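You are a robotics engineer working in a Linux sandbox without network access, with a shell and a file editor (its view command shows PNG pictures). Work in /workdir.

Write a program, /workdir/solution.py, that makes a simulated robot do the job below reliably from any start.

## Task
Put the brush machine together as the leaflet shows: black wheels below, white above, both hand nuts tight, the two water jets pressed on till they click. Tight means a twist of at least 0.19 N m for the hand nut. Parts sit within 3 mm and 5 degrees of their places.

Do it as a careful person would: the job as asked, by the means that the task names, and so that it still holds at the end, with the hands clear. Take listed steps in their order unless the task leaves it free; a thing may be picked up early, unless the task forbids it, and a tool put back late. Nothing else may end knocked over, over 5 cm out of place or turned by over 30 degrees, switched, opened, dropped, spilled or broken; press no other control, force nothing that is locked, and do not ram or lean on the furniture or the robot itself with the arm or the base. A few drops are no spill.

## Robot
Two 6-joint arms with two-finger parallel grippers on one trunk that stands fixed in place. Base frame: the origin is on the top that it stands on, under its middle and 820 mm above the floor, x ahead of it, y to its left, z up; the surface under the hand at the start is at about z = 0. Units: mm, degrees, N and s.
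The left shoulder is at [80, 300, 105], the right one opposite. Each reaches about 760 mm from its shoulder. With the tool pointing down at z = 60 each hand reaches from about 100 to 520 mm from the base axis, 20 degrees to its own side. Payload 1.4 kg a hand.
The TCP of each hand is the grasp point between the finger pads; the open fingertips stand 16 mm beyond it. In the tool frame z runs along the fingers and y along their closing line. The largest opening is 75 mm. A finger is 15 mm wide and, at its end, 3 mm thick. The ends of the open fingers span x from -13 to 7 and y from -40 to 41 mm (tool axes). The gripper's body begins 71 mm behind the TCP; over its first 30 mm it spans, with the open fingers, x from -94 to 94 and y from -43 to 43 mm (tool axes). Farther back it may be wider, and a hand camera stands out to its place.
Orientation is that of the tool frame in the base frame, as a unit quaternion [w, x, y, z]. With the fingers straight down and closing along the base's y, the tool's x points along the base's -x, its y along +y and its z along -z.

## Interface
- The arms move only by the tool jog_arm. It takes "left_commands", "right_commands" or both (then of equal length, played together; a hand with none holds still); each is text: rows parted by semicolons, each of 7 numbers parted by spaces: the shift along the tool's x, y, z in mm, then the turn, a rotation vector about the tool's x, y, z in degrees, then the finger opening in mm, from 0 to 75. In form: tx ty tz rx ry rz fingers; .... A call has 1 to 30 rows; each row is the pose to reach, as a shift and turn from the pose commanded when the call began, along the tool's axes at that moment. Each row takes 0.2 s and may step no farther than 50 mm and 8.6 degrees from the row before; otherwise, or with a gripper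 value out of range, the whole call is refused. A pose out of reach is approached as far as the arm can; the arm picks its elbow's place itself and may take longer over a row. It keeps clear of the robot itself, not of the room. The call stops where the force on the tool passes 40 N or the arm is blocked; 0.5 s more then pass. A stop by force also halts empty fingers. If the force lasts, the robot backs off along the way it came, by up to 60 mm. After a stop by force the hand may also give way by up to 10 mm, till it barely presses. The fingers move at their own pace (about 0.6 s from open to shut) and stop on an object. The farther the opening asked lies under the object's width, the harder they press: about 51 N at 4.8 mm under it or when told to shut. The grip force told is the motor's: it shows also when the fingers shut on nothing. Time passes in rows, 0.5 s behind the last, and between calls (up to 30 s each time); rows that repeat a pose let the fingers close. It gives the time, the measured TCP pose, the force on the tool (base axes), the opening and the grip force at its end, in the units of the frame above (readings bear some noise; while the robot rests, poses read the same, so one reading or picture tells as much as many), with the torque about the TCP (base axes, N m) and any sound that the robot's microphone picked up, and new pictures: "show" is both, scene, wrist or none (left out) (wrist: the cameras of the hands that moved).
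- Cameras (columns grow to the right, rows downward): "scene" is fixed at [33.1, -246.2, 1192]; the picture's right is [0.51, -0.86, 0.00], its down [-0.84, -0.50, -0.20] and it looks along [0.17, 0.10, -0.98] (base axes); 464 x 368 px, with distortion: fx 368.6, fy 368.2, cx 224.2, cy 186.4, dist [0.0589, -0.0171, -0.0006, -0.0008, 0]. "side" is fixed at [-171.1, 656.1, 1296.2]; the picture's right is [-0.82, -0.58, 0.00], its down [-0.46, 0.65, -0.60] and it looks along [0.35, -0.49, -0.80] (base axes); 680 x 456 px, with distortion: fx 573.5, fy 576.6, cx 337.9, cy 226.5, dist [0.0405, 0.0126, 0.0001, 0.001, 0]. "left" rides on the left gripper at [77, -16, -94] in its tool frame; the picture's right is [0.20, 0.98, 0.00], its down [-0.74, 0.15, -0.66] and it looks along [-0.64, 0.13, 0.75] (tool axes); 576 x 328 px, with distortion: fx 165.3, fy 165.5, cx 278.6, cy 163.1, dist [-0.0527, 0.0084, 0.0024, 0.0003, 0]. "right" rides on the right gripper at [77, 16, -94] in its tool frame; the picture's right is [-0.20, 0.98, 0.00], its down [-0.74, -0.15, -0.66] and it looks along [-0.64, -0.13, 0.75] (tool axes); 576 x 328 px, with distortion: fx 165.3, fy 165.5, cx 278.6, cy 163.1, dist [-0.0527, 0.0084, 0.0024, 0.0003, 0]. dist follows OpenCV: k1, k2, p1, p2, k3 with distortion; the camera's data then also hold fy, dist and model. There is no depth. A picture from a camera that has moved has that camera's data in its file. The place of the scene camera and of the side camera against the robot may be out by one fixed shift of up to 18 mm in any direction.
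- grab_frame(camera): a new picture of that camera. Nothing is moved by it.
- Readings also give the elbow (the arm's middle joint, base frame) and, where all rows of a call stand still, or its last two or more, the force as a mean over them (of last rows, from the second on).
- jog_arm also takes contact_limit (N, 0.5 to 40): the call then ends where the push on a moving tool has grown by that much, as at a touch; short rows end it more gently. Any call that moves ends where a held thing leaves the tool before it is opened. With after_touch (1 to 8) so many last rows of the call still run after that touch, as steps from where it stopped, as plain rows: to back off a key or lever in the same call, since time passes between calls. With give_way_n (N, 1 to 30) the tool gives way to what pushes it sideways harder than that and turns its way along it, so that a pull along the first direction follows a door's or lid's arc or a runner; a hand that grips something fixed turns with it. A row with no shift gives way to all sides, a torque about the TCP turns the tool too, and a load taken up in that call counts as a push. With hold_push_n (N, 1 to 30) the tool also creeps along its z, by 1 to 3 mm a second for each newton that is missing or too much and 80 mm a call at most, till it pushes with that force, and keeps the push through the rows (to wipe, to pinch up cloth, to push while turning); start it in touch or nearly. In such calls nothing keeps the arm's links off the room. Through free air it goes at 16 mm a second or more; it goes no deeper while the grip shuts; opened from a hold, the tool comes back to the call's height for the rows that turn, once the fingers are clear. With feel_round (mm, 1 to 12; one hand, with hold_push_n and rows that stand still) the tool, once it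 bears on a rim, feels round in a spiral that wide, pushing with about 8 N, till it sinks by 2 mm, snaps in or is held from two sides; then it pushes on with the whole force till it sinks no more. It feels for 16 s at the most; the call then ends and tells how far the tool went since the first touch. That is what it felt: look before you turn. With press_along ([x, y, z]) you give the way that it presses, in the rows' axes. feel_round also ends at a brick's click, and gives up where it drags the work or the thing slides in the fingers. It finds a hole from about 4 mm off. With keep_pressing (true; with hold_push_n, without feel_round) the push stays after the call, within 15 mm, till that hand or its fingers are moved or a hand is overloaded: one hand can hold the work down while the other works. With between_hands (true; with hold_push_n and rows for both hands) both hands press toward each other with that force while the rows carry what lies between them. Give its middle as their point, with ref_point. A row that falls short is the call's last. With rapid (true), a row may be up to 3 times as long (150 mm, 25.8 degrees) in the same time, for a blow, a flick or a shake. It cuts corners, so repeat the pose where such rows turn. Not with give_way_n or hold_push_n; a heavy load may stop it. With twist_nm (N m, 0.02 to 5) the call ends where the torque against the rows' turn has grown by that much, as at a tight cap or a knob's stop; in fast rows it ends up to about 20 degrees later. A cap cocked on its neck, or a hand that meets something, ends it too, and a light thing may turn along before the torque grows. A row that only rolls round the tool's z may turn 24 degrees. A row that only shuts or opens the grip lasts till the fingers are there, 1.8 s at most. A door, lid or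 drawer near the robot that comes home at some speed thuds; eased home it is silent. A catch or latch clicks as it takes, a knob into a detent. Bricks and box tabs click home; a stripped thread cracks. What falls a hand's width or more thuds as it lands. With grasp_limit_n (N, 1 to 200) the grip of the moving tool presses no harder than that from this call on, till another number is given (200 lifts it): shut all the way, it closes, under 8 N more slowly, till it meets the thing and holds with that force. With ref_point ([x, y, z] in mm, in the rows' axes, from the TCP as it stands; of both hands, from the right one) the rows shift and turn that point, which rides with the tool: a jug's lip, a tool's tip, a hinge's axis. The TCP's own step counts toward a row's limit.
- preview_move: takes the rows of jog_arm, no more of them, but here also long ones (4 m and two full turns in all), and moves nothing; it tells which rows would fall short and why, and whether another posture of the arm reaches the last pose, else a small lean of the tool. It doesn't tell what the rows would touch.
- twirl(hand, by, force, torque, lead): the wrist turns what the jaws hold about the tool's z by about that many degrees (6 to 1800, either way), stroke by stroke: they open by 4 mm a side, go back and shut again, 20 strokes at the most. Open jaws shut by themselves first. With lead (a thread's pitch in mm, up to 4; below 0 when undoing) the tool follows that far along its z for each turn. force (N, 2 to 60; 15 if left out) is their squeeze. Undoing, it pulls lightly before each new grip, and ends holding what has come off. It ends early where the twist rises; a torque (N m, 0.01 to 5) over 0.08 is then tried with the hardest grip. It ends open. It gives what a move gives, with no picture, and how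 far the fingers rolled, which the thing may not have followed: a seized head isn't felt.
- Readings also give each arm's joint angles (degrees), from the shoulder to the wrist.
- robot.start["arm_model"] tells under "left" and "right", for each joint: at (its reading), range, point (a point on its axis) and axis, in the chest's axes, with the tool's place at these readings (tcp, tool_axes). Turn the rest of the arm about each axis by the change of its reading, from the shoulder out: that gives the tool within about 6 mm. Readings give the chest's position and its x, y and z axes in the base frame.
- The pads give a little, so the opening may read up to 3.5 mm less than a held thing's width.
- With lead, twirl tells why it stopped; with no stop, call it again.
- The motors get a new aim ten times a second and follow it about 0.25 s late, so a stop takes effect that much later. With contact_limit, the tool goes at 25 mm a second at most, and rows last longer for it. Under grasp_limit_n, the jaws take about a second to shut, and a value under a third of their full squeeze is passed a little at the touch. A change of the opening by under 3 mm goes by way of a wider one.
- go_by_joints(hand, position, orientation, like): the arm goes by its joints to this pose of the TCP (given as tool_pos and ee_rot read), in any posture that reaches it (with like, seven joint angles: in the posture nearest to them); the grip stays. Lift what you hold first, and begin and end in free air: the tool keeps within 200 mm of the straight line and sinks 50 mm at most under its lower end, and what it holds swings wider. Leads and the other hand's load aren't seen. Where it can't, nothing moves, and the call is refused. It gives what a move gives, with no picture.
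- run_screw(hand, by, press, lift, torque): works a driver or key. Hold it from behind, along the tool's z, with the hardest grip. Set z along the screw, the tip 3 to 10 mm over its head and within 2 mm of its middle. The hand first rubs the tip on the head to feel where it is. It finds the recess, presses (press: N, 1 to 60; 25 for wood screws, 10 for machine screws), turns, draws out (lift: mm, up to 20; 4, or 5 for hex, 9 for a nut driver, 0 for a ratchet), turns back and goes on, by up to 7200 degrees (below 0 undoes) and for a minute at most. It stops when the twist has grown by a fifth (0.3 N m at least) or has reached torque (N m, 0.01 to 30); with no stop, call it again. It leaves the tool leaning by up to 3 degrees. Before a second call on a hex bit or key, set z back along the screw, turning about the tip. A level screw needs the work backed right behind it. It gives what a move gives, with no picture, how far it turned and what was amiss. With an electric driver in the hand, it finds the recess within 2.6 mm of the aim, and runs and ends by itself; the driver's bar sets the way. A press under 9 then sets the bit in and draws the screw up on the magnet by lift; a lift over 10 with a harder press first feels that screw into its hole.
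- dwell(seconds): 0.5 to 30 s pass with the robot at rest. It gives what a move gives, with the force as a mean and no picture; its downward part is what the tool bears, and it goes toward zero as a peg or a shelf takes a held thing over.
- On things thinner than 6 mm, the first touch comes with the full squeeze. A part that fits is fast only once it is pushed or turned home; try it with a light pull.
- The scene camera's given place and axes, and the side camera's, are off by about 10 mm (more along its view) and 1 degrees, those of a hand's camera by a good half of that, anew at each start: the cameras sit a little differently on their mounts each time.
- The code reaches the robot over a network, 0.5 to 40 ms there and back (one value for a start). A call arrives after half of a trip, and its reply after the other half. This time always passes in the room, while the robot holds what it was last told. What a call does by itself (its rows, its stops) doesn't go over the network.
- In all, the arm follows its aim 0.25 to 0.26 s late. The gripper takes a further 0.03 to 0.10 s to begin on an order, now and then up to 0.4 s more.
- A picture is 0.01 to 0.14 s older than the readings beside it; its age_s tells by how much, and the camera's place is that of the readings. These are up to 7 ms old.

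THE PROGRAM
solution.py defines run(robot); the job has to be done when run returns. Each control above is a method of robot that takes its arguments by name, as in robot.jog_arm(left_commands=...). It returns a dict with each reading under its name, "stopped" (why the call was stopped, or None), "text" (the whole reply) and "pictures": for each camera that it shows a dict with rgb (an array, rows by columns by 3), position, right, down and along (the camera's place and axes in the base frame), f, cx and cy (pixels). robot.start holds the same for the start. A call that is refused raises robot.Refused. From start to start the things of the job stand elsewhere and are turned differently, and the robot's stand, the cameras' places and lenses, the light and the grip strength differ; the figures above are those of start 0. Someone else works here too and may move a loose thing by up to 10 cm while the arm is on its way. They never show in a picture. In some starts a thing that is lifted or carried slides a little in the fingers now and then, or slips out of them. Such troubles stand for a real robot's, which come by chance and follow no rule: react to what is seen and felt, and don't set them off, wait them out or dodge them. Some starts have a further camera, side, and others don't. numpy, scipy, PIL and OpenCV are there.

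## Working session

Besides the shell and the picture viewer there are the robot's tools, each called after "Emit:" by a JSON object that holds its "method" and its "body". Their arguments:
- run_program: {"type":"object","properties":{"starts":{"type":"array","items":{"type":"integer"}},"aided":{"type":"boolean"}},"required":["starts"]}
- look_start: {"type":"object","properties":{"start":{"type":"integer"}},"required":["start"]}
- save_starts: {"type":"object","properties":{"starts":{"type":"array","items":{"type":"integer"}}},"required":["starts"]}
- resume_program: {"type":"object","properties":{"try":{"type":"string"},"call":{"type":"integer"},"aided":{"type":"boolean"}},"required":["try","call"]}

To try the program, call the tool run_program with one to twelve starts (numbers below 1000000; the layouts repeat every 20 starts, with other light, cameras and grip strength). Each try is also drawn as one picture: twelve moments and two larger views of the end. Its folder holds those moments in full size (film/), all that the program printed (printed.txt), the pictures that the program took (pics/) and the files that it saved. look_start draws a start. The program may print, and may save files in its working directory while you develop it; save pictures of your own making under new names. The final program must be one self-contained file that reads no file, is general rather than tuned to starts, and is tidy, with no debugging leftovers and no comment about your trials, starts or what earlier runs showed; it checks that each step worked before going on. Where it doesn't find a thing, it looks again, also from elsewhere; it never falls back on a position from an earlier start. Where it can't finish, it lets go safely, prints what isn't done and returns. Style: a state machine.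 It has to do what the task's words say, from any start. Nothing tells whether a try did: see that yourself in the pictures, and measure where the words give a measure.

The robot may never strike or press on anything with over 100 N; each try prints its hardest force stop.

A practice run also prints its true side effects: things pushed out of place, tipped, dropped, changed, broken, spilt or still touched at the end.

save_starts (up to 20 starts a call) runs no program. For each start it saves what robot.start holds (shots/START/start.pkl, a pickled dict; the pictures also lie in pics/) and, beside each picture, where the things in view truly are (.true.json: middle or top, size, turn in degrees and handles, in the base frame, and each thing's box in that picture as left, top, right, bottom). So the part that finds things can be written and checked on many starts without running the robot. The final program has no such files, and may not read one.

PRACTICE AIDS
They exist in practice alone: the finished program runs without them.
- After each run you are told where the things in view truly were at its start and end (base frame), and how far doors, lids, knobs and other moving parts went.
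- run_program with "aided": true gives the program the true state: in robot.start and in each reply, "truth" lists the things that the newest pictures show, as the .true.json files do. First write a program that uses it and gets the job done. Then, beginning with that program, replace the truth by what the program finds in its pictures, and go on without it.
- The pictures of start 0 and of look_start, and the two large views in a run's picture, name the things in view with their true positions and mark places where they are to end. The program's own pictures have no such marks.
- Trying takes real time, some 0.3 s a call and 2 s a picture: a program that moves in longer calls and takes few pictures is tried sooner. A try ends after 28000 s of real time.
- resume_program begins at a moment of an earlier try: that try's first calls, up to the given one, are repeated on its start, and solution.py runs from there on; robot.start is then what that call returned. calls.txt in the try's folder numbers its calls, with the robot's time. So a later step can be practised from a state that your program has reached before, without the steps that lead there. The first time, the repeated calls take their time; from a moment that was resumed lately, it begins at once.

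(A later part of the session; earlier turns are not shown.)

```bash
cd /workdir; cat src/h_hand.py
```

```text
# ---------------------------------------------------------------------------
# A hand at work. A seat is a part's pose in the machine's axes; heights are counted up from it.
# ---------------------------------------------------------------------------

STAGE = 12.0                 # mm of one go toward a contact; the soft joints keep the push of so much small
MOST_STROKES = 60
TIGHT = 0.55                 # N m as read, with the wrist's own friction


class Hand:
    def __init__(self, bench, arm):
        self.bench, self.arm = bench, arm
        self.watcher = None

    # Taking hold and letting go

    def gripping(self):
        return self.arm.held is not None and self.arm.width > self.arm.held.kind.width / 3

    def grip(self, part, grasp):
        bench, arm, kind = self.bench, self.arm, part.kind
        hover = hover_height(kind)
        bench.travel(arm, self.above(part, grasp, hover + 6), kind.opening)
        arm.settle(self.above(part, grasp, hover), within=3, tries=2)
        part.loosen(resting(kind, 2, 0))
        if bench.look(arm, part)[1].get(part, 0) < 0.85 * SEEN:
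            raise Lost(part, "is not where it was")
        for height in np.linspace(hover, 2, int(hover / 20) + 2)[1:]:
            arm.move(self.above(part, grasp, height), pace=5)
            self.check_depth(part, grasp, height + 12)
        if bench.look(arm)[1].get(part, 1) < 0.5 * SEEN:
            raise Lost(part, "is not between the fingers")
        arm.settle(self.above(part, grasp, 0), within=1.3)
        self.check_depth(part, grasp, 5)
        arm.fingers(0)
        if not -5 < arm.width - kind.width < 4:
            raise Lost(part, "is not between the closed fingers")
        part.hand_to(arm)
        arm.held = part
        part.pose = self.squared(part.pose, grasp)
        part.loosen((1.0, 0.3, 0.3, 0.3, 0.7, 1.0 if kind.symmetry else 0), arm.level())
        bench.look(arm)

    @staticmethod
    def squared(placed, grasp):
        """A part's pose in the tool's axes once the closing pads have centred it and set it square."""
        point, across = apply(placed, grasp[:3, 3]), placed[:3, :3] @ grasp[:3, 1]
        return pose(point * (1, 0, 1), np.degrees(np.cross(across, (0, 1, 0)))) @ pose(-point) @ placed

    def check_depth(self, part, grasp, height):
        if self.arm.place()[2, 3] > self.above(part, grasp, height)[2, 3]:
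            raise Trouble(f"the fingers do not get down to the {part.kind.name}")

    def risen(self, kind, placed, grasp, height):
        """The tool's pose that has a part, so grasped, this far over that pose, leaning as little as the reach asks."""
        shares = np.linspace(0, 1, 7 if kind is GUARD else 1)
        tools = [nudged(placed, lifting(kind, height, share)) @ grasp for share in shares]
        return next((tool for tool in tools[:-1] if self.arm.chain.leeway(self.arm.angles_for(tool)) > 3), tools[-1])

    def above(self, part, grasp, height):
        """The tool's pose this far over the grasp, level even if the part is not."""
        tool = upright(yaw=yaw_of(part.place())) @ grasp
        tool[:3, 3] = apply(part.place(), grasp[:3, 3])
        return self.risen(part.kind, tool, pose(), height)

    def raised(self, placed, height):
        """The tool's pose that has the held part this far over that one."""
        return self.risen(self.arm.held.kind, placed, inverse(self.arm.held.pose), height)

    def lift(self):
        part = self.arm.held
        placed = upright(part.place()[:3, 3], yaw_of(part.place()))
        heights = np.arange(8, 50 if part.kind is GUARD else 35, 8)
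        self.arm.follow(self.arm.way(self.raised(placed, height) for height in heights))

    def check_hold(self):
        """See that the held part is still in the fingers, and how it sits there."""
        part = self.arm.held
        if self.gripping():
            part.loosen((0.5, 0.1, 0.5, 0.1, 0.5, 0.1), self.arm.level())
            eyes = [self.watcher, self.arm] if self.watcher else [self.arm]
            support = [self.bench.look(eye)[1] for eye in eyes]
            if max((shares[part] for shares in support if part in shares), default=1) > 0.6 * SEEN:
                return support[-1]
        raise Trouble(f"the {part.kind.name} has slipped")

    def let_go(self):
        part = self.arm.held
        part.hand_to(None)
        self.arm.held = None
        self.arm.fingers(part.kind.opening)
        return part

    def draw_back(self, kind):
        """Take the open fingers up and back from a part."""
        arm = self.arm
        arm.move(arm.eased(shifted(arm.place(), z=hover_height(kind) - 6)), pace=8)
        if kind is not GUARD:
            arm.move(arm.eased(shifted(arm.place(), *apply(upright(yaw=heading(arm.place())), (-30, 0, 8)))))

    def set_down(self, placed):
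        arm, part = self.arm, self.arm.held
        self.bench.travel(arm, self.raised(placed, 45))
        self.check_hold()
        arm.settle(self.raised(placed, 30 if part.kind is GUARD else 9), within=2, tries=2)
        arm.move(self.raised(placed, -2.5), pace=3)
        self.let_go()
        part.restart(upright((*part.pose[:2, 3], placed[2, 3]), yaw_of(part.pose)), resting(part.kind, 3, 2))
        self.draw_back(part.kind)

    def unload(self):
        """Lower the held part onto whatever is under it, and let go."""
        arm = self.arm
        arm.synchronise()
        points, depth = apply(arm.place(), self.bench.bulk(arm)), 0
        while min(self.bench.clearance(points - (0, 0, depth)), points[:, 2].min() - depth - BOARD) > 1:
            depth += 3
        with contextlib.suppress(Trouble):
            arm.move(arm.eased(shifted(arm.place(), z=-depth)), pace=8)
        self.draw_back(self.let_go().kind)

    # Fitting

    def over(self, seat, height):
        return self.raised(self.bench.machine.place() @ seat, height)

    def height(self, seat):
        return (inverse(self.bench.machine.place() @ seat) @ self.arm.held.place())[2, 3]

    def line_up(self, seat, height):
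        """Hold the part still at this height, in line with its seat as the camera sees it."""
        for tolerance in (1.0, 1.1, 1.4, 1.4):
            self.arm.settle(self.over(seat, height), within=0.8, tries=2)
            self.check_hold()
            miss = gap(self.over(seat, height) @ self.arm.held.pose, self.arm.held.place())
            if norm(miss[:2]) < tolerance and abs(miss[2]) < 2.5:
                break

    def lower(self, seat, height, push=0.0):
        """Take the part toward this height, and tell how far above it it ends."""
        self.arm.move(self.over(seat, height), pace=3, push=push)
        return self.height(seat) - height

    def stir(self, seat, height, radius, push):
        """Circle with the part while bearing down toward this height, so that it finds its way."""
        centre, shares = self.over(seat, height), np.arange(1, 25) / 24
        sizes = radius * np.minimum(np.minimum(3 * shares, 1), 6 * (1 - shares))
        circle = zip(sizes * np.cos(6 * np.pi * shares), sizes * np.sin(6 * np.pi * shares))
        self.arm.follow(self.arm.way(shifted(centre, x, y) for x, y in circle), push=push)
        self.lower(seat, self.height(seat))

    def check_guide(self, seat):
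        """Refuse to go on with a part that has been turned aside, or is deeper than its seat."""
        part = self.arm.held
        miss = gap(part.place(), self.bench.machine.place() @ seat)
        if part.kind.aside(miss) > 7 or miss[2] < -4.5:
            raise Trouble(f"the {part.kind.name} has missed its guide")

    def sink(self, seat, end):
        """Lower the part to this height, stage by stage, and stir it free where it catches."""
        radii = [2, 3.5, 2, 5, 3.5]
        while self.height(seat) > end + (2 if len(radii) > 3 else 3.5):
            goal = max(self.height(seat) - STAGE, end - 1)
            if self.lower(seat, goal) > 3 and self.lower(seat, goal, push=2) > 3:
                self.lower(seat, self.height(seat))
                self.check_hold()
                self.check_guide(seat)
                if not radii:
                    raise Trouble(f"the {self.arm.held.kind.name} does not go down")
                if self.height(seat) > end + 2:
                    radius = radii.pop(0)
                    self.stir(seat, self.height(seat) - 0.5, radius, 2 + radius)

    def withdraw(self, seat, height):
        """Take the part back up to this height. Tells whether it came."""
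        while self.height(seat) < height - 5:
            start = self.height(seat)
            for pull in (0, 4, 8):
                self.lower(seat, min(start + STAGE, height), -pull)
                if self.height(seat) > start + 3:
                    break
            else:
                self.lower(seat, self.height(seat))
                return False
        return True

    def press(self, seat):
        """Press a jet on till it clicks: straight down at first, then circling, each time from a little higher."""
        presses = [(7, 0), (11, 0), (9, 1.5), (13, 2.5), (17, 1.5), (11, 4)]
        while "snap" not in self.arm.heard:
            if not presses:
                raise Trouble("the water jet does not click on")
            push, radius = presses.pop(0)
            self.check_guide(seat)
            if radius:
                self.lower(seat, 4)
                self.stir(seat, -1.5, radius, push)
            else:
                self.lower(seat, self.height(seat) - 1, push)
        self.lower(seat, self.height(seat) + 0.5)

    # Screwing. The nut counts as a part of the machine, and the hand goes by the shaft.

    def twist(self):
        """The torque against a clockwise turn."""
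        return self.arm.reply[f"{self.arm.side}_wrist_torque"][2]

    def swing(self, nut, grasp, first, last, pace, sink=0.0, **options):
        """Turn the hand about the shaft, from the first yaw on the machine to the last."""
        yaws = np.linspace(first, last, int(np.ceil(abs(last - first) / pace)) + 1)[1:]
        frame, centre = self.bench.machine.place(), nut.pose[:3, 3] - (0, 0, sink)
        self.arm.follow(self.arm.way(frame @ upright(centre, yaw) @ grasp for yaw in yaws), **options)

    def hand_yaw(self, grasp):
        return yaw_of(inverse(self.bench.machine.place()) @ self.arm.place() @ inverse(grasp))

    def screw(self, step, first, last):
        """Turn the held nut down, stroke by stroke, till it is tight. Tells the twist; the fingers end open."""
        bench, arm, nut = self.bench, self.arm, self.arm.held
        grasp, heights = inverse(nut.pose), []
        yaw = first + wrap(self.hand_yaw(grasp) - first)
        on_shaft = shifted(upright(step.seat, yaw), z=self.height(pose(step.seat)))
        nut.restart(on_shaft, resting(NUT, 0.3, 1), bench.machine)
        arm.held = None
        for _ in range(MOST_STROKES):
            heights.append(nut.pose[2, 3] - step.seat[2])
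            if heights[-1] < -4 or (len(heights) > 16 and heights[-16] - heights[-1] < 1):
                break
            pace = 7 if heights[-1] > 2 else 3.5
            self.swing(nut, grasp, yaw, min(last, yaw - 1), pace, sink=0.5, push=3.5, twist_nm=0.7 * TIGHT)
            tight = arm.stopped and wrap(self.hand_yaw(grasp) - last) > 12 and self.tighten(nut, grasp)
            twist, turned = self.twist(), wrap(self.hand_yaw(grasp) - yaw)
            yaw += turned
            self.swing(nut, grasp, yaw, yaw - 0.1, 7)
            arm.fingers(NUT.opening + 4)
            nut.pose = upright(nut.pose[:3, 3] + (0, 0, turned / 360 * THREAD_PITCH), yaw_of(nut.pose) + turned)
            nut.loosen((0, 0, 0.5, 0, 0, 5))
            if tight:
                return twist
            arm.synchronise()
            next_grip = min(first + 16 - (first + 16 - yaw_of(nut.pose)) % NUT.symmetry, first)
            self.swing(nut, grasp, yaw, next_grip + 0.1, 7)
            yaw = next_grip
            bench.look(arm, nut)
            arm.fingers(0)
            if not -5 < arm.width - NUT.width < 5:
                raise Lost(nut, "is not on its shaft")
        raise Trouble("the hand nut does not run down its thread")

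    def tighten(self, nut, grasp):
        """Turn on in small steps, reading the twist at rest. Tells whether the nut stands the full twist."""
        yaws = self.hand_yaw(grasp) - np.arange(0, 16, 1.5)
        for start, end in itertools.pairwise(yaws):
            self.swing(nut, grasp, start, end, 2, push=1)
            if self.twist() > TIGHT:
                return True
        return False
```

```bash
cd /workdir; cat src/i_job.py
```

```text
# ---------------------------------------------------------------------------
# The job, as a state machine. Each state is a method that gives the next state.
# ---------------------------------------------------------------------------

TROUBLES_PER_STEP = 9

# Where the hands look at the machine from: the place in its axes, the yaw and the pitch.
MACHINE_VIEWS = {"right": (((-95, 0, 170), 10, 22), ((-115, 0, 80), 10, 25),
                           ((-105, 95, 120), 35, 25), ((-40, -140, 170), 30, 28)),
                 "left": (((-45, 235, 70), -50, 25), ((-110, 185, 60), -40, 25))}
GUARD_VIEW = ((-45, 190, 110), -40, 40)

# Where each hand first looks over its side of the table from: x, y and the yaw.
TABLE_VIEWS = {"left": ((280, 300, 0), (400, 300, 0)), "right": ((290, -450, -10), (360, -470, 25), (370, -440, -45))}

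# The guard's free end swings farther onto its post once it catches there. So the guard is aimed
# some mm toward its held end and turned by some degrees, differently at each attempt.
GUARD_AIMS = ((1, 0), (2, 0), (1, 0.4), (1, -0.4), (0, 0))


class State(Enum):
    PREPARE = auto()      # unfold the arms and find where their cameras sit
    LOCATE = auto()       # find the machine base
    SURVEY = auto()       # find the parts
    CHOOSE = auto()       # take up the leaflet's next step and plan it
    SEARCH = auto()       # look for a part that is missing
    PICK = auto()
    SET_DOWN = auto()     # stand the part on the table, for the other arm or a fresh grip
    BRING = auto()
    LOWER = auto()
    PRESS = auto()
    SCREW = auto()
    RELEASE = auto()
    VERIFY = auto()       # see where on its guide the part has ended
    RECOVER = auto()      # get the hand free after a trouble
    INSPECT = auto()      # look over the finished machine
    FINISH = auto()
    DONE = auto()


class Job:
    def __init__(self, robot):
        self.robot, self.bench = robot, Bench(robot)
        self.planner = Planner(self.bench)
        self.hands = {arm: Hand(self.bench, arm) for arm in (self.bench.right, self.bench.left)}
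        self.to_do, self.mounted = leaflet(), {}
        self.plan = self.home = self.seat = self.stroke = self.last_seen = None
        self.located, self.fastened, self.troubles, self.relays = False, False, 0, 0

    @property
    def step(self):
        return self.to_do[0]

    @property
    def hand(self):
        return self.hands[self.plan.arm]

    def run(self):
        state = State.PREPARE
        while state is not State.DONE:
            try:
                state = getattr(self, state.name.lower())()
            except (Trouble, self.robot.Refused) as trouble:
                state = self.after(state, trouble)

    def after(self, state, trouble):
        """The state that follows a trouble."""
        print(f"{state.name.lower()}: {trouble}")
        self.troubles += 1
        if isinstance(trouble, Lost):
            self.forget(trouble.thing)
        for arm in self.hands:
            arm.in_step = False
        if state in (State.PREPARE, State.LOCATE, State.SURVEY, State.INSPECT):
            return state if self.troubles < TROUBLES_PER_STEP else State.FINISH
        return State.RECOVER if self.troubles < TROUBLES_PER_STEP + 3 else State.FINISH

    def forget(self, thing):
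        if thing is self.bench.machine:
            self.located = False
        else:
            self.last_seen = thing.place()[:3, 3]
            self.bench.things.remove(thing)

    def view_machine(self, arm, offset, yaw, pitch):
        bench, frame = self.bench, self.bench.machine.place()
        if not bench.other(arm).held:
            bench.park(bench.other(arm))
        return bench.view_from(arm, apply(frame, offset), yaw_of(frame) + yaw, pitch, bench.machine)

    # Getting ready

    def prepare(self):
        for arm in self.hands:
            arm.move(nudged(arm.place(), (0, 0, 25, 0, -8, 0)))
            arm.move(arm.rest_pose)
            arm.synchronise()
            arm.move(leaning((480, arm.rest_pose[1, 3], 330), 0, 65 + 2 * self.troubles))
            self.bench.calibrate_camera(arm)
            arm.move(arm.rest_pose)
        return State.LOCATE

    def locate(self):
        bench = self.bench
        for y in (-150, 150, -350, 350):
            arm = bench.left if y > 0 else bench.right
            bench.park(bench.other(arm))
            view, _ = bench.view_from(arm, (260 - 8 * self.troubles, y, 255), 10 * (-1) ** self.troubles, 22)
            if bench.find_machine(arm, view):
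                break
        else:
            raise Trouble("the machine base is not in sight")
        for arm in self.hands:
            shares = [self.view_machine(arm, *view)[1].get(bench.machine, 0) for view in MACHINE_VIEWS[arm.side]]
            if np.mean(shares) < SEEN:
                raise Trouble(f"the {arm.side} camera does not show the machine base")
        self.located = True
        return State.SURVEY

    def survey(self):
        bench = self.bench
        for arm in (bench.left, bench.right):
            bench.park(bench.other(arm))
            for x, y, yaw in TABLE_VIEWS[arm.side]:
                view, _ = bench.view_from(arm, (x, y, 150), yaw, 12)
                for kind in PARTS:
                    while len(bench.of_kind(kind)) < kind.count and bench.find(arm, view, kind, (x + 50, y), 260):
                        pass
                bench.look(arm, view=view)
        return State.CHOOSE

    # One step

    def choose(self):
        self.plan = None
        if self.troubles >= TROUBLES_PER_STEP:
            return State.FINISH
        if not self.located:
            return State.LOCATE
        if not self.to_do:
            return State.INSPECT
        parts = [part for part in self.bench.of_kind(self.step.kind) if part not in self.mounted.values()]
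        if len(parts) < sum(step.kind is self.step.kind for step in self.to_do):
            return State.SEARCH
        self.plan = self.planner.plan(self.step, [part for part in parts if part.parent] or parts, self.relays)
        return State.PICK

    def search(self):
        """Look on the part's guide if it had got there, then where it was last seen, then ever farther from there."""
        bench, step = self.bench, self.step
        arm, views = (bench.left, [GUARD_VIEW]) if step.kind is GUARD else (bench.right, MACHINE_VIEWS["right"][:3])
        for view in views if self.seat is not None else ():
            part = bench.find_on_guide(arm, self.view_machine(arm, *view)[0], step)
            if part:
                self.plan = Plan(part, arm, None, True)
                return State.VERIFY
        spots = grid((240, 340, 440), span(480, 120))
        centre = np.array([340.0, 0]) if self.last_seen is None else self.last_seen[:2]
        for number, spot in enumerate([centre, centre, *sorted(spots, key=lambda spot: norm(spot - centre))]):
            arm = bench.left if spot[1] > 50 else bench.right
            bench.park(bench.other(arm))
            yaw = arm.bearing(spot) + 35 * (number == 1) * np.sign(arm.stand[1] - spot[1])
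            view, _ = bench.view_from(arm, apply(upright((*spot, 140), yaw), (-45, 0, 0)), yaw, 12)
            if bench.find(arm, view, step.kind, spot, 200, (BOARD, TABLE)):
                bench.look(arm, view=view)
                return State.CHOOSE
        self.troubles += TROUBLES_PER_STEP // 2
        raise Trouble(f"the {step.kind.name} is nowhere to be seen")

    def pick(self):
        part, arm, grasp, direct = self.plan
        on_guide = part.parent is not None
        self.bench.park(self.bench.other(arm))
        self.seat = pose(self.step.seat) if on_guide else None
        self.fastened, arm.heard = False, ""
        self.hand.grip(part, grasp)
        if on_guide:
            self.choose_seat(yaw_of(inverse(self.bench.machine.place()) @ part.place()))
            return State.LOWER
        self.home = part.place()
        self.hand.lift()
        return State.BRING if direct else State.SET_DOWN

    def set_down(self):
        part, arm = self.plan.part, self.plan.arm
        placed = None if part.kind is GUARD else self.planner.stopover_for(arm, part, inverse(part.pose))
        self.seat = None
        self.relays += 1
        self.troubles += self.relays > 2
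        self.hand.set_down(self.home if placed is None else placed)
        return State.CHOOSE

    def choose_seat(self, yaw=None):
        arm, step = self.plan.arm, self.step
        grasp = inverse(arm.held.pose)
        if step.kind is NUT:
            self.stroke = self.planner.stroke_for(arm, step, grasp)
            yaw = self.stroke[0] - 25 if yaw is None else yaw
        elif yaw is None:
            placed = self.planner.seat_for(arm, step, grasp)[1]
            if placed is None:
                raise Trouble(f"the {step.kind.name} cannot be brought to its place")
            yaw = yaw_of(inverse(self.bench.machine.place()) @ placed)
        self.seat = upright(step.seat, yaw)
        if step.kind is GUARD:
            along, turn = GUARD_AIMS[self.troubles % len(GUARD_AIMS)]
            self.seat = self.seat @ upright((0, along * np.sign(grasp[1, 3]), 0), turn)

    def bring(self):
        bench, hand, step = self.bench, self.hand, self.step
        self.choose_seat()
        bench.travel(hand.arm, hand.over(self.seat, step.mouth + 15))
        if step.kind is GUARD:
            hand.watcher = bench.other(hand.arm)
            self.view_machine(hand.watcher, *GUARD_VIEW)
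        if hand.check_hold().get(bench.machine, 1) < 0.5 * SEEN:
            raise Lost(bench.machine, "is not where it was")
        hand.line_up(self.seat, step.mouth + 5)
        return State.LOWER

    def lower(self):
        self.hand.sink(self.seat, self.step.end)
        self.hand.check_hold()
        self.hand.check_guide(self.seat)
        self.hand.sink(self.seat, self.step.end)
        return {JET: State.PRESS, NUT: State.SCREW}.get(self.step.kind, State.RELEASE)

    def press(self):
        self.hand.press(self.seat)
        print("The water jet has clicked on.")
        self.fastened = True
        return State.RELEASE

    def screw(self):
        twist = self.hand.screw(self.step, *self.stroke)
        print(f"The hand nut is tight: the wrist reads {twist:.2f} N m.")
        self.fastened = True
        self.hand.draw_back(NUT)
        return State.VERIFY

    def release(self):
        part = self.hand.let_go()
        turned = yaw_of(inverse(self.bench.machine.place()) @ part.pose)
        part.restart(upright(self.step.seat, turned), resting(part.kind, 0.5, 0.5), self.bench.machine)
        self.hand.draw_back(part.kind)
        return State.VERIFY

    def verify(self):
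        bench, step, part = self.bench, self.step, self.plan.part
        part.loosen((0.5, 0.5, 1.5, 0.7, 0.7, 1))
        share = bench.look(self.hand.watcher or self.plan.arm)[1].get(part, 0)
        self.hand.watcher = None
        if share < SEEN:
            raise Lost(part, "is not on its seat")
        miss = gap(part.pose, pose(step.seat))
        loose = part.kind in (JET, NUT) and not self.fastened
        if loose or part.kind.aside(miss) > 6 or abs(miss[2]) > 4 or tilt_of(part.pose) > 5:
            raise Trouble(f"the {part.kind.name} does not sit right")
        self.mounted[self.to_do.pop(0)] = part
        self.seat = self.last_seen = None
        self.troubles = self.relays = 0
        return State.CHOOSE

    def recover(self):
        if not self.plan:
            return State.CHOOSE
        hand, part = self.hand, self.plan.part
        hand.watcher = None
        hand.arm.synchronise()
        if hand.gripping():
            near = self.seat is not None and norm(gap(hand.over(self.seat, 0), hand.arm.place())[:2]) < 30
            if near and not hand.withdraw(self.seat, self.step.mouth + 15):
                self.fastened = part.kind is JET
                return State.RELEASE
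            may_go_on = self.plan.direct and self.located and self.troubles < TROUBLES_PER_STEP
            same_grip = self.troubles % 2 or part.kind is GUARD
            return State.BRING if may_go_on and same_grip else State.SET_DOWN
        if hand.arm.held:
            self.forget(hand.let_go())
        hand.arm.fingers(part.kind.opening)
        self.plan = None
        hand.draw_back(part.kind)
        return State.CHOOSE

    # The end

    def inspect(self):
        """Look over the machine. A part that is in sight, but found in none of the pictures, is named as not done."""
        supports = [self.view_machine(self.bench.right, *view)[1] for view in MACHINE_VIEWS["right"][:3]]
        for step, part in self.mounted.items():
            if max((shares[part] for shares in supports if part in shares), default=1) < 0.5 * SEEN:
                self.to_do.append(step)
        return State.FINISH

    def finish(self):
        for arm, hand in self.hands.items():
            try:
                if arm.held:
                    hand.unload()
                self.bench.park(arm)
            except (Trouble, self.robot.Refused) as trouble:
                print(f"finish: {trouble}")
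        undone = ", ".join(step.kind.name for step in self.to_do)
        print(f"Not done: {undone}" if undone else "The brush machine is together.")
        return State.DONE


def run(robot):
    Job(robot).run()
```

View /workdir/runs/013_start11/film.png

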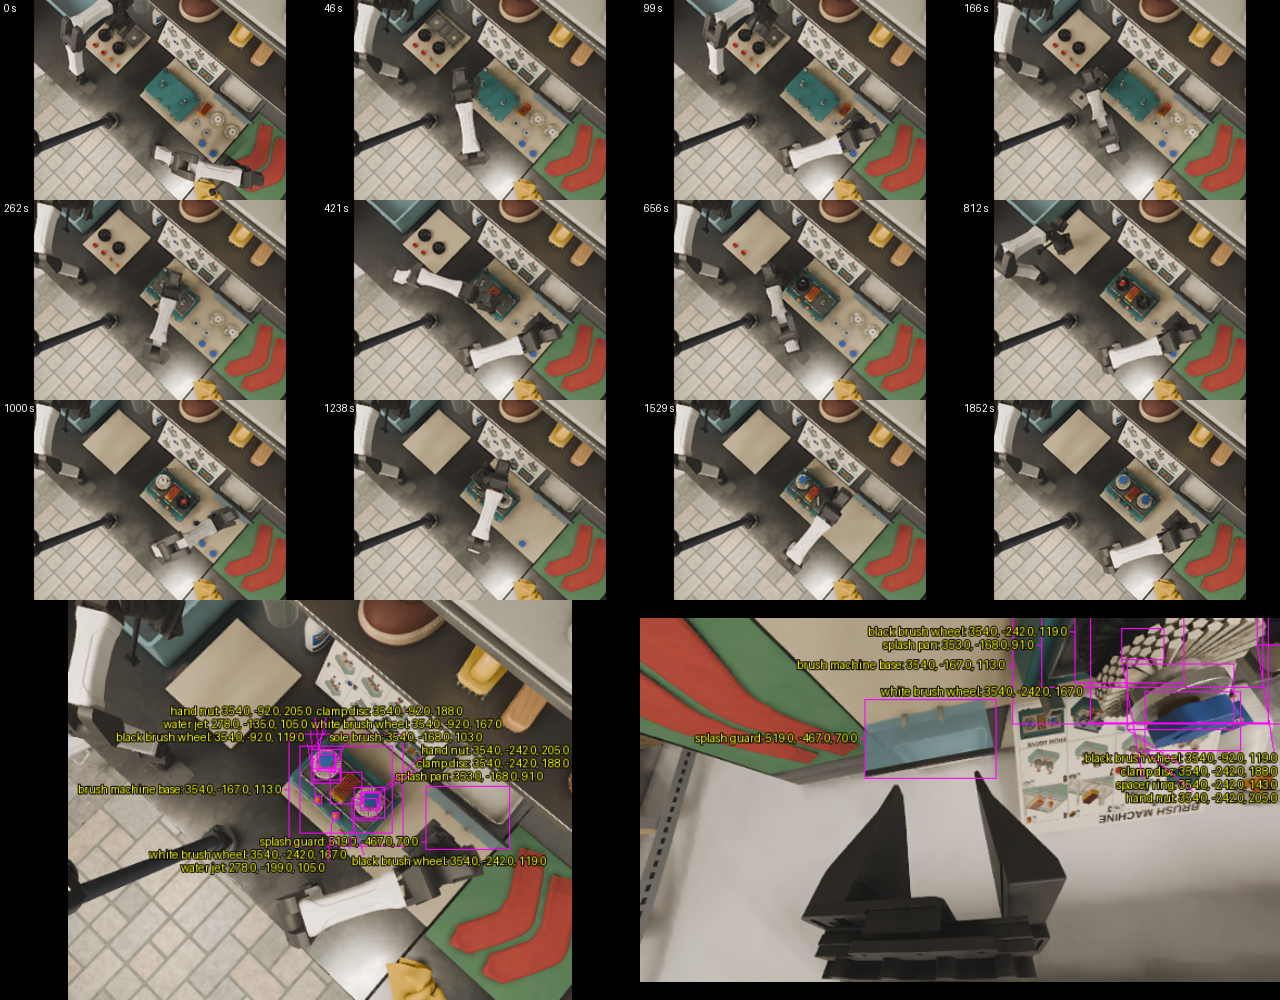

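```bash
cd /workdir; ls runs/013_start11 runs/013_start11/film; ls runs/013_start11/pics | wc -l; ls runs/013_start11/pics | tail -20; tail -40 runs/013_start11/calls.txt | cut -c1-260; cat g5.py; cat fake.py
```

```text
runs/013_start11:
calls.txt
film
film.png
pics
printed.txt
solution.py

runs/013_start11/film:
00_0s.png
01_46s.png
02_99s.png
03_166s.png
04_262s.png
05_421s.png
06_656s.png
07_812s.png
08_1000s.png
09_1238s.png
10_1529s.png
11_1852s.png
416
924_left.json
924_left.png
926_left.json
926_left.png
928_left.json
928_left.png
931_left.json
931_left.png
934_left.json
934_left.png
936_left.json
936_left.png
938_left.json
938_left.png
941_left.json
941_left.png
943_left.json
943_left.png
945_left.json
945_left.png
841 1798.2 s grab_frame
842 1799.2 s go_by_joints
843 1801.9 s jog_arm
844 1802.6 s go_by_joints
845 1805.2 s jog_arm
846 1805.9 s go_by_joints
847 1807.2 s jog_arm
848 1807.2 s grab_frame
849 1808.7 s go_by_joints
850 1810.2 s jog_arm
851 1810.2 s grab_frame
852 1811.8 s go_by_joints
853 1813.1 s jog_arm
854 1813.1 s grab_frame
855 1814.6 s go_by_joints
856 1815.9 s jog_arm
857 1815.9 s grab_frame
858 1819.8 s jog_arm
859 1819.8 s grab_frame
860 1823.6 s jog_arm
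861 1823.6 s grab_frame
862 1825.0 s go_by_joints
863 1826.7 s jog_arm
864 1826.7 s grab_frame
865 1828.2 s go_by_joints
866 1829.6 s jog_arm
867 1829.6 s grab_frame
868 1833.4 s jog_arm
869 1833.4 s grab_frame
870 1837.3 s jog_arm
871 1837.3 s grab_frame
872 1838.7 s go_by_joints
873 1840.4 s jog_arm
874 1840.5 s grab_frame
875 1844.3 s jog_arm
876 1844.3 s grab_frame
877 1848.1 s jog_arm
878 1848.1 s grab_frame
879 1849.4 s go_by_joints
880 1852.3 s jog_arm
from snap import *
G=source(); globals().update({k:v for k,v in G.items() if not k.startswith('__')}); np.set_printoptions(precision=0,suppress=True,linewidth=200)
for name in ('011_start62_927','011_start61_870','011_start48_848'):
  J=restore(G,name); b=J.bench; a=b.right; g=b.of_kind(GUARD)[0]; print(name,a.errors[:6],g.place()[:3,3])
  for pitch,off in ((-37,-85),(-34,-85),(-34,-60),(-31,-85)):
    print(' pitch',pitch,off)
    for nm,base in (('pick',upright(g.place()[:3,3],90)),('seat',b.machine.place()@upright((POST_X,0,0),-90))):
      s=''
      for h in ((0,26,45) if nm=='pick' else (0,25,55,65)):
        s+=' | h%d:'%h
        for lean in (0,3,6,9,12):
            T=nudged(base,(0,0,h,0,-lean,0))@leaning((off,0,105),0,pitch)@pose(-TOE)
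            q=a.angles_for(T); s+=' %.0f'%a.chain.leeway(q)+('/%.0f'%q[2] if nm=='pick' and h==0 and q is not None else '')
      print('  ',nm,s)
"""A crude stand-in for the robot: perfect joints, pictures from nowhere. Only for catching slips in the code."""
import sys, pickle, numpy as np
from tools import load, truth
src=open('/workdir/solution.py').read(); G={}; exec(compile(src,'/workdir/solution.py','exec'),G); globals().update(G)
class Fake:
    class Refused(Exception): pass
    def __init__(s,n):
        s.start=load(n); s.last={k:v for k,v in s.start.items() if k not in('pictures','arm_model')}; s.ch={h:Chain(s.start,h) for h in('left','right')}
        s.q={h:s.ch[h].rest.copy() for h in s.ch}; s.cmd={h:s.ch[h].forward(s.q[h]) for h in s.ch}
        s.M={h:inverse(s.cmd[h])@View(s.start['pictures'][h]).stated for h in s.ch}; s.job=None
    def put(s,h,T):
        q=s.ch[h].solve(T,s.q[h]); assert q is not None
        if s.ch[h].leeway(q)<-1.5: print('LIMIT',q)
        a=getattr(JOB[0].bench,h) if JOB else None
        if a and a.held: q=q-np.degrees(s.ch[h].jacobian(q).T@np.array([0,0,a.held.kind.weight*np.degrees(.001),0,0,0])/STIFFNESS)
        q=np.clip(s.q[h],q-FRICTION*1.05,q+FRICTION*.95); T=s.ch[h].forward(q)
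        s.q[h]=q; x,y,z,w=Rotation.from_matrix(T[:3,:3]).as_quat()
        s.last.update({h+'_tool_pos':T[:3,3].tolist(),h+'_ee_rot':[w,x,y,z],h+'_joint angles':np.insert(q,2,0).tolist()}); s.last['clock']+=.2
    def jog_arm(s,**k):
        for h in s.ch:
            if h+'_commands' in k:
                rows=np.array([r.split() for r in k[h+'_commands'].split(';')],float); assert len(rows)<=30
                d=np.diff(np.vstack([np.zeros(7),rows]),axis=0); assert np.linalg.norm(d[:,:3],axis=1).max()<50 and np.linalg.norm(d[:,3:6],axis=1).max()<8.6,d
                hit='twist_nm' in k and JOB[0].plan.part.pose[2,3]<111.3
                if hit: rows=rows[:5]
                for r in rows: T=s.cmd[h]@pose(r[:3],r[3:6]); s.put(h,T)
                s.cmd[h]=T; s.last[h+'_grip_width']=max(r[6],s.width)
        s.last['clock']+=.5; s.last['heard']='snap' if JOB[0].to_do and JOB[0].step.kind is JET else ''; s.last['right_wrist_torque']=[0,0,2.5]; s.last['stopped']='torque' if hit else None; return dict(s.last)
    width=0
    def go_by_joints(s,hand,position,orientation,like):
        w,x,y,z=orientation; s.cmd[hand]=pose(position,Rotation.from_quat([x,y,z,w]).as_rotvec(degrees=True)); s.put(hand,s.cmd[hand]); return dict(s.last)
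    def grab_frame(s,camera):
        p=dict(s.start['pictures'][camera])
        if camera in s.ch: T=s.ch[camera].forward(s.q[camera])@s.M[camera]; p.update(position=T[:3,3],right=T[:3,0],down=T[:3,1],along=T[:3,2])
        return dict(pictures={camera:p},stopped=None,text='')
n=int(sys.argv[1]); R=Fake(n); R.start['truth']=truth(n)
JOB=[]; ji=Job.__init__
def ini(j,*a): ji(j,*a); JOB.append(j)
Job.__init__=ini
def look(b,arm,lead=None,view=None):
    return view or b.picture(arm),{t:1 for t in b.things}
def find_machine(b,arm,view):
    x=[x for x in truth(n) if NAMES[x['name']] is MACHINE][0]
    b.machine=b.add(MACHINE,upright((*x['centre'][:2],82),wrap(x['yaw']+90,180)),[1]*6)
    if len(sys.argv)>2:
        for a in (b.left,b.right): a.errors[3]=float(sys.argv[2])
    return True
Bench.find_machine=find_machine
def find(b,arm,view,kind,*a,**k):
    T=[x for x in truth(n) if NAMES[x['name']] is kind]; i=len(b.of_kind(kind))
    if i<len(T): x=T[i]; return b.add(kind,upright((*x['centre'][:2],12),x['yaw']+(0 if kind is NUT else 90)),resting(kind,2))
Bench.look=look; Bench.find=find; Bench.calibrate_camera=lambda b,a:None
pk=Hand.grip
def pick(j,part,*a): R.width=part.kind.width-1; return pk(j,part,*a)
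Hand.grip=pick
import os; os.chdir('/workdir/tmp'); run(R)
```

```bash
cd /workdir; cat devlayer.py; echo ------; cat full.py; echo ------; cat snap.py; echo -----; cat build.sh; echo ----; cat mc.py; ls tmp/*.pkl | head -40; cat replay.py
```

```text
# ----- development layer -----
import pickle, time, traceback, functools, os
np.set_printoptions(precision=1, suppress=True, linewidth=200)
NAMES={'brush machine base':MACHINE,'splash pan':PAN,'sole brush':SOLE,'splash guard':GUARD,'black brush wheel':BLACK_WHEEL,'white brush wheel':WHITE_WHEEL,'spacer ring':SPACER,'clamp disc':DISC,'hand nut':NUT,'water jet':JET}
class Rec:
    def __init__(s,robot):
        s._r=robot; s.start=robot.start; s.Refused=robot.Refused; s.log=[]; s.clock=0; s.truth=robot.start.get('truth')
    def __getattr__(s,name):
        def call(**kw):
            try: r=getattr(s._r,name)(**kw)
            except s.Refused as x: s.log.append((name,kw,{'refused':str(x)})); raise
            e=dict(r); e.pop('text',None)
            if r.get('pictures'): e['pictures']={c:{**p,'rgb':cv2.imencode('.png',np.asarray(p['rgb']))[1].tobytes()} for c,p in r['pictures'].items()}
            s.log.append((name,kw,e)); s.clock=r.get('clock',s.clock)
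            if r.get('truth'): s.truth=r['truth']
            extra={k:v for k,v in r.items() if 'reach' in k or not k.startswith(('left','right','chest','stopped')) and k not in('clock','text','pictures','truth','stopped','taken')}
            if extra or r.get('stopped'): say('   !!',r.get('stopped'),extra)
            return r
        return call
    def dump(s): pickle.dump(dict(start=s.start,log=s.log),open('log.pkl','wb'))
REC=None
LINES=[]
def say(*a): LINES.append(' '.join(['%d %.0f'%(len(REC.log),REC.clock),*map(str,a)]))
def vs_truth(t):
    c=apply(t.place(),(0,0,30.5 if t.kind is MACHINE else {PAN:8.5,SOLE:18,NUT:11}.get(t.kind,t.kind.height/2)))
    T=[x for x in REC.truth or [] if NAMES.get(x['name']) is t.kind]
    if not T: return '-'
    x=min(T,key=lambda x:norm(c-x['centre'])); d=c-x['centre']
    return '%s%s%s'%(d,' y%.1f'%wrap(yaw_of(t.place())-x['yaw']-(0 if t.kind is NUT else 90),t.kind.symmetry) if t.kind.symmetry else '',' t%.1f/%s'%(tilt_of(t.place()),x['tilt']) if x['tilt'] or tilt_of(t.place())>1 else '')
def trace(cls,name,fmt=None,before=False):
    f=getattr(cls,name)
    @functools.wraps(f)
    def g(s,*a,**k):
        if before: say('>',name,*[getattr(x,'side',None) or getattr(getattr(x,'kind',x),'name','') for x in a])
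        r=f(s,*a,**k)
        t=fmt(s,r,*a,**k) if fmt else None
        if t is not None: say(' ',name,t)
        return r
    setattr(cls,name,g)
def short(t): return ''.join(w[:3] for w in t.kind.name.split())
def look_fmt(b,r,arm,lead=None,view=None):
    sup=r[1]; m=[t for t in (lead,arm.held,b.machine) if t in sup]
    return arm.side[0]+' '+' '.join('%s:%.2f'%(short(t),v) for t,v in sup.items())+' | '+' '.join(short(t)+vs_truth(t) for t in dict.fromkeys(m))
def force(arm): return 'F%s w%.1f'%(np.array(arm.reply[arm.side+'_ft_force']),arm.width)
def tr(name): return [(x['centre'],x['yaw'],x['tilt']) for x in REC.truth or [] if name in x['name']]
def near_truth(t):
    T=[x for x in REC.truth or [] if NAMES.get(x['name']) is t.kind]
    if not T: return ''
    x=min(T,key=lambda x:norm(apply(t.place(),(0,0,t.kind.height/2))-x['centre'])); return 'T%s y%s t%s'%(np.array(x['centre']),x['yaw'],x['tilt'])
def install():
    global print
    trace(Bench,'look',look_fmt)
    trace(Bench,'find',lambda b,r,arm,view,kind,*a,**k:kind.name+(' %s %s'%(r.place()[:3,3],vs_truth(r)) if r else ' -'))
    trace(Bench,'calibrate_camera',lambda b,r,arm:gap(arm.camera.pose,arm.stated_mount))
    trace(Arm,'fingers',lambda a,r,o:'%s %s'%(o,force(a)))
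    for n in ('lower','stir'): trace(Hand,n,lambda j,r,seat,h,*a,**k:'to %.1f %s h %.1f off %s %s %s'%(h,a or k or '',j.height(seat),gap(j.arm.held.place(),j.bench.machine.place()@seat),force(j.arm),near_truth(j.arm.held)))
    trace(Hand,'swing',lambda j,r,nut,grasp,a,b,*c,**k:'%.0f>%.0f at %.1f h %.1f tw %.2f %s %s'%(a,b,j.hand_yaw(grasp),nut.pose[2,3]-111,j.twist(),force(j.arm),near_truth(nut)) if k else None)
    trace(Bench,'retrace',lambda b,r,arm,v,t,*a:'MOVED '+short(t) if r else None)
    trace(Arm,'settle',lambda a,r,goal,**k:'%s droop %s'%(gap(a.place(),goal),a.droop*10))
    trace(Planner,'plan',lambda p,r,*a:'%s %s direct %s at %s head %.0f pitch %.0f q %s'%(short(r.part),r.arm.side,r.direct,r.part.place()[:3,3],heading(r.part.place()@r.grasp),180-tilt_of(r.grasp),r.arm.angles_for(r.part.place()@r.grasp).round()))
    trace(Planner,'stroke_for',lambda p,r,*a:np.array(r))
    for st in State:
        if st is not State.DONE: trace(Job,st.name.lower(),None,True)
    real=print
    def both(*a,**k): k and real(*a,**k); say('TROUBLE',*a); real('%d %.0f'%(len(REC.log),REC.clock),*a)
    print=both
def run(robot):
    global REC
    REC=Rec(robot); install(); t=time.process_time()
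    try: dev_run(REC)
    except Exception: print(traceback.format_exc()[-500:])
    finally:
        REC.dump(); say('cpu %.0f'%(time.process_time()-t)); open('trace.txt','w').write('\n'.join(LINES)+'\n')
def which(robot):
    p=[x for x in robot.start['truth'] if x['name']=='splash pan'][0]['centre']
    return min(PANS,key=lambda k:norm(np.array(PANS[k])-p[:2]))
PANS={0: [478.0, 343.0], 1: [470.0, 346.0], 2: [449.0, 336.0], 3: [430.0, 329.0], 4: [443.0, 335.0], 5: [463.0, 325.0], 7: [456.0, 341.0], 8: [480.0, 327.0], 9: [439.0, 337.0], 10: [473.0, 339.0], 11: [470.0, 325.0], 12: [442.0, 332.0], 13: [428.0, 326.0], 14: [440.0, 339.0], 15: [456.0, 330.0], 17: [459.0, 319.0], 18: [456.0, 333.0], 19: [464.0, 340.0]}
------
def dev_run(robot):
    Job(robot).run()
------
"""snap.py run:n ... -> tmp/snap_run_n.pkl (arms' errors, angles, things); restore(name) rebuilds a Job under the current source."""
import sys, pickle, numpy as np
def take(run,n):
    from replay import replay, log
    G=replay(run,n,keep=[]); J=G['J']; b=J.bench
    who=lambda p: None if p is None else getattr(p,'side','machine')
    d=dict(start=log(run)['start'],to_do=len(J.to_do),
           arms={a.side:dict(errors=a.errors,angles=a.angles,aim=a.aim,width=a.width,camera=a.camera.pose,droop=a.droop) for a in (b.left,b.right)},
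           things=[(t.kind.name,t.pose,who(t.parent),t in J.mounted.values()) for t in b.things])
    pickle.dump(d,open('/workdir/tmp/snap_%s_%d.pkl'%(run,n),'wb'))
def source():
    import glob
    G={}; exec(compile(''.join(open(f).read() for f in sorted(glob.glob('/workdir/src/*.py'))),'src','exec'),G); return G
def restore(G,name):
    d=pickle.load(open('/workdir/tmp/snap_%s.pkl'%name,'rb'))
    class R:
        start=d['start']
        class Refused(Exception): pass
    J=G['Job'](R); b=J.bench; J.to_do=J.to_do[len(J.to_do)-d['to_do']:]; J.located=True
    for a in (b.left,b.right):
        s=d['arms'][a.side]; a.errors,a.angles,a.aim,a.width,a.camera.pose,a.droop=(s[k] for k in('errors','angles','aim','width','camera','droop')); a.in_step=True
    K={k.name:k for k in (G['MACHINE'],*G['PARTS'])}
    for name,p,parent,m in d['things']:
        t=b.add(K[name],p,[.3]*6)
        if name=='machine base': b.machine=t
        if parent: t.parent=getattr(b,parent)
        if parent in('left','right'): t.parent.held=t
        if m: J.mounted[len(J.mounted)]=t
    return J
if __name__=='__main__':
    for a in sys.argv[1:]:
        run,n=a.split(':'); take(run,int(n)); print(a,flush=True)
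-----
#!/bin/bash
cd /workdir
if [ -n "$1" ]; then cat src/*.py devlayer.py $1 > solution.py; else cat src/*.py > solution.py; fi
python3 -c "import ast;ast.parse(open('/workdir/solution.py').read())"
----
"""mc.py seed trials [kinds]: one step with a displaced part, on the kinematic stand-in."""
import sys, time, pickle, glob, io, contextlib, numpy as np
from tools import load, truth
from snap import source
G=source(); globals().update({k:v for k,v in G.items() if not k.startswith('__')})
np.set_printoptions(precision=0,suppress=True,linewidth=200)
NAMES={'brush machine base':MACHINE,'splash pan':PAN,'sole brush':SOLE,'splash guard':GUARD,'black brush wheel':BLACK_WHEEL,'white brush wheel':WHITE_WHEEL,'spacer ring':SPACER,'clamp disc':DISC,'hand nut':NUT,'water jet':JET}
JOB=[]
src=open('fake.py').read(); exec(src[src.index('class Fake'):src.index('n=int(sys.argv[1])')])
Bench.look=lambda b,arm,lead=None,view=None:(None,{t:1 for t in b.things})
Hand.screw=lambda h,*a:(h.let_go(),h.bench.things[-1])
pk=Hand.grip; ROOM=[]
def pick(h,part,g):
    R.width=part.kind.width-1; ROOM.append(h.bench.clearance(apply(part.place()@g,h.bench.bulk(h.arm,part.kind.opening)),[part])); return pk(h,part,g)
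Hand.grip=pick
def screw(j): j.fastened=True; return Job.release(j)
Job.screw=screw
ERR=[pickle.load(open(f,'rb'))['arms'] for f in sorted(glob.glob('tmp/snap_*.pkl'))]
def trial(seed,kinds):
    global R
    rng=np.random.default_rng(seed); n=int(rng.choice([0,1,2,3,4,5,7,8,9,10,11,12,13,14,15,17,18,19])); R=Fake(n); JOB.clear(); J=Job(R); JOB.append(J); b=J.bench
    E=ERR[rng.integers(len(ERR))]
    for a in (b.left,b.right):
        a.errors=E[a.side]['errors'].copy(); q=a.angles_for(a.rest_pose); R.q[a.side]=q; R.put(a.side,a.chain.forward(q)); R.cmd[a.side]=a.chain.forward(q); a.take_reading(R.last); a.aim=a.angles; a.commanded=a.chain.forward(a.aim)
    T=truth(n); pan=[x for x in T if x['name']=='splash pan'][0]; frame=upright((*pan['centre'][:2],0),pan['yaw']+90)
    for x in sorted(T,key=lambda x:NAMES[x['name']] is not MACHINE):
        k=NAMES[x['name']]; t=b.add(k,upright((*x['centre'][:2],82 if k is MACHINE else 12),x['yaw']+90),[.3]*6)
        if k is MACHINE: b.machine=t
    steps=leaflet(); i=int(rng.choice([i for i,s in enumerate(steps) if s.kind is not GUARD and (not kinds or s.kind.name.split()[0] in kinds)]))
    for s in steps[:i]:
        c=[t for t in b.of_kind(s.kind) if not t.parent]; t=c[rng.integers(len(c))]; t.restart(upright(s.seat),[.3]*6,b.machine); J.mounted[s]=t
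    s=steps[i]; c=[t for t in b.of_kind(s.kind) if not t.parent]; t=c[rng.integers(len(c))]
    J.to_do=[s]+([steps[i+1]] if len(c)==2 else []); J.located=True
    home=t.pose
    for _ in range(500):
        an=rng.uniform(0,2*np.pi); d=rng.uniform(30,100); p=nudged(home,(d*np.cos(an),d*np.sin(an),0,0,0,rng.uniform(-15,15)*(2 if s.kind.symmetry!=180 else .5)))
        P=apply(p,s.kind.points); Q=apply(inverse(frame),P)
        on=(P[:,0].min()>200 and P[:,0].max()<545 and P[:,1].min()>-620) if home[1,3]<0 else (Q[:,0].min()>-250 and Q[:,0].max()<85 and Q[:,1].min()>-190 and Q[:,1].max()<150)
        if on and b.clearance(P,[t])>4: t.pose=p; break
    start=t.pose[:3,3].copy(); gapto=b.clearance(apply(t.pose,s.kind.points),[t]); ROOM.clear()
    Job.inspect=lambda j:State.FINISH
    out=io.StringIO(); t0=time.process_time(); state=State.CHOOSE; plans=[]
    with contextlib.redirect_stdout(out):
        while state is not State.DONE:
            try:
                if state is State.SEARCH: print('GAVE UP'); break
                if state is State.PICK: plans.append('%s%s%.0f'%(J.plan.arm.side[0],'' if J.plan.direct else '*',180-tilt_of(J.plan.grasp)))
                state=getattr(J,state.name.lower())()
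            except Trouble as x: state=J.after(state,x)
    txt=out.getvalue().replace('The brush machine is together.\n','').strip().replace('\n',' / ')
    bad=bool(txt) or min(ROOM,default=0)<1.5
    print('BAD' if bad else 'ok ',seed,n,s.kind.name,start,'gap %.0f'%gapto,' '.join(plans),'room %.1f'%min(ROOM,default=99),'%.0fs'%(time.process_time()-t0),txt[:200],flush=True)
if __name__=='__main__':
    for seed in range(int(sys.argv[1]),int(sys.argv[1])+int(sys.argv[2])): trial(seed,sys.argv[3:])
tmp/cams.pkl
tmp/dims.pkl
tmp/fr1.pkl
tmp/fr_007_start1.pkl
tmp/fr_007_start3.pkl
tmp/g4_<function run at 0x7f0012ac0d60>.pkl
tmp/h3_0.pkl
tmp/h3_1.pkl
tmp/held_008_start1.pkl
tmp/held_008_start3.pkl
tmp/held_008_start7.pkl
tmp/held_009_start1.pkl
tmp/held_009_start10.pkl
tmp/held_009_start2.pkl
tmp/held_009_start4.pkl
tmp/held_009_start5.pkl
tmp/held_009_start9.pkl
tmp/log.pkl
tmp/looks_010_start20.pkl
tmp/looks_010_start21.pkl
tmp/looks_010_start22.pkl
tmp/looks_010_start23.pkl
tmp/looks_010_start24.pkl
tmp/looks_010_start25.pkl
tmp/looks_010_start28.pkl
tmp/looks_010_start29.pkl
tmp/looks_010_start30.pkl
tmp/looks_010_start34.pkl
tmp/looks_010_start41.pkl
tmp/snap_011_start45_120.pkl
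tmp/snap_011_start48_848.pkl
tmp/snap_011_start54_296.pkl
tmp/snap_011_start54_298.pkl
tmp/snap_011_start61_870.pkl
tmp/snap_011_start62_927.pkl
"""replay(run, upto=None, src=None): re-run a try's program on its logged replies. Gives the namespace and the looks."""
import sys, pickle, glob, os, io, contextlib, numpy as np, cv2
from tools import sheet, save
class Done(BaseException): pass
class Replay:
    class Refused(Exception): pass
    def __init__(s,L,upto): s.start=L['start']; s.L=L['log']; s.n=0; s.upto=upto or len(s.L)
    def __getattr__(s,name):
        def call(**kw):
            if s.n>=min(s.upto,len(s.L)): raise Done
            nm,k,e=s.L[s.n]; s.n+=1
            if nm!=name: print('DIVERGED at',s.n,nm,name,file=sys.stderr); raise Done
            if 'refused' in e: raise s.Refused(e['refused'])
            e=dict(e)
            if e.get('pictures'): e['pictures']={c:{**p,'rgb':cv2.imdecode(np.frombuffer(p['rgb'],np.uint8),1)} for c,p in e['pictures'].items()}
            return e
        return call
def folder(run): return sorted(glob.glob(f'/workdir/runs/{run}'))[0]
def log(run): return pickle.load(open(folder(run)+'/log.pkl','rb'))
def replay(run,upto=None,src=None,quiet=True,patch=None,keep=None):
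    path=src or folder(run)+'/solution.py'; G={}
    exec(compile(open(path).read(),path,'exec'),G)
    R=Replay(log(run),upto); looks={}; G['looks']=looks
    old=G['Bench'].look
    def look(b,arm,*a,**k):
        r=old(b,arm,*a,**k); view=r[0]
        if keep is None or R.n in keep: looks[R.n]=dict(view=view,names=[t.kind.name for t in b.in_sight(arm,view)],pairs=[(t.kind.shape,t.seen_from(arm.camera)[0]) for t in b.in_sight(arm,view)],hand=(getattr(b,'hands_in_view',None) or b.hand_in_view)(arm),camera=arm.camera.place(),tool=arm.place())
        return r
    G['Bench'].look=look
    init=G['Job'].__init__
    def ini(j,*a): G['J']=j; init(j,*a)
    G['Job'].__init__=ini
    if patch: patch(G)
    G['Rec'].dump=lambda s:None
    cwd=os.getcwd(); os.chdir('/workdir/tmp')
    try:
        with contextlib.redirect_stdout(io.StringIO() if quiet else sys.stdout): G['run'](R)
    except Done: pass
    os.chdir(cwd)
    return G
def overlay(G,view,pairs,scene=(),scale=2,crop=None,gamma=.7,marks=True):
    im=(255*(view.rgb/255)**gamma).astype(np.uint8); im=cv2.resize(im,None,fx=scale,fy=scale,interpolation=cv2.INTER_CUBIC)
    for e,(s,T) in zip(G['outlines'](view,pairs,scene),pairs) if marks else ():
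        if not len(e.points): continue
        px=G['edge_pixels'](view,e,T)[0]; nr,way,m=G['match_edges'](view,e,T,1)
        for p,w,mm in zip(px,way,m):
            cv2.circle(im,tuple(np.round(((p+.5)*scale-.5)*4).astype(int)),4,(0,255,0) if abs(w)<1.2 and mm>.25 else (255,0,255),-1,cv2.LINE_AA,2)
    if crop: im=im[int(crop[1]*scale):int(crop[3]*scale),int(crop[0]*scale):int(crop[2]*scale)]
    return im
def show(G,ns,name='v.png',cols=2,**k):
    sheet(name,[(n,overlay(G,G['looks'][n]['view'],G['looks'][n]['pairs'],G['looks'][n]['hand'],**k)) for n in ns],cols)
def raw(run,ns,name='v.png',cols=2,scale=2,crop=None,gamma=.7):
    L=log(run)['log']; it=[]
    for n in ns:
        p=list(L[n-1][2]['pictures'].values())[0]; im=cv2.imdecode(np.frombuffer(p['rgb'],np.uint8),1)
        it.append((n,(255*(im/255)**gamma).astype(np.uint8)))
    sheet(name,it,cols,scale,crop)
if __name__=='__main__':
    ns=[int(x) for x in sys.argv[2].split(',')]; opt=eval('dict(%s)'%(sys.argv[3] if len(sys.argv)>3 else ''))
    if opt.pop('raw',0): raw(sys.argv[1],ns,**opt)
    else: show(replay(sys.argv[1],max(ns)+1,keep=ns),ns,**opt)
```

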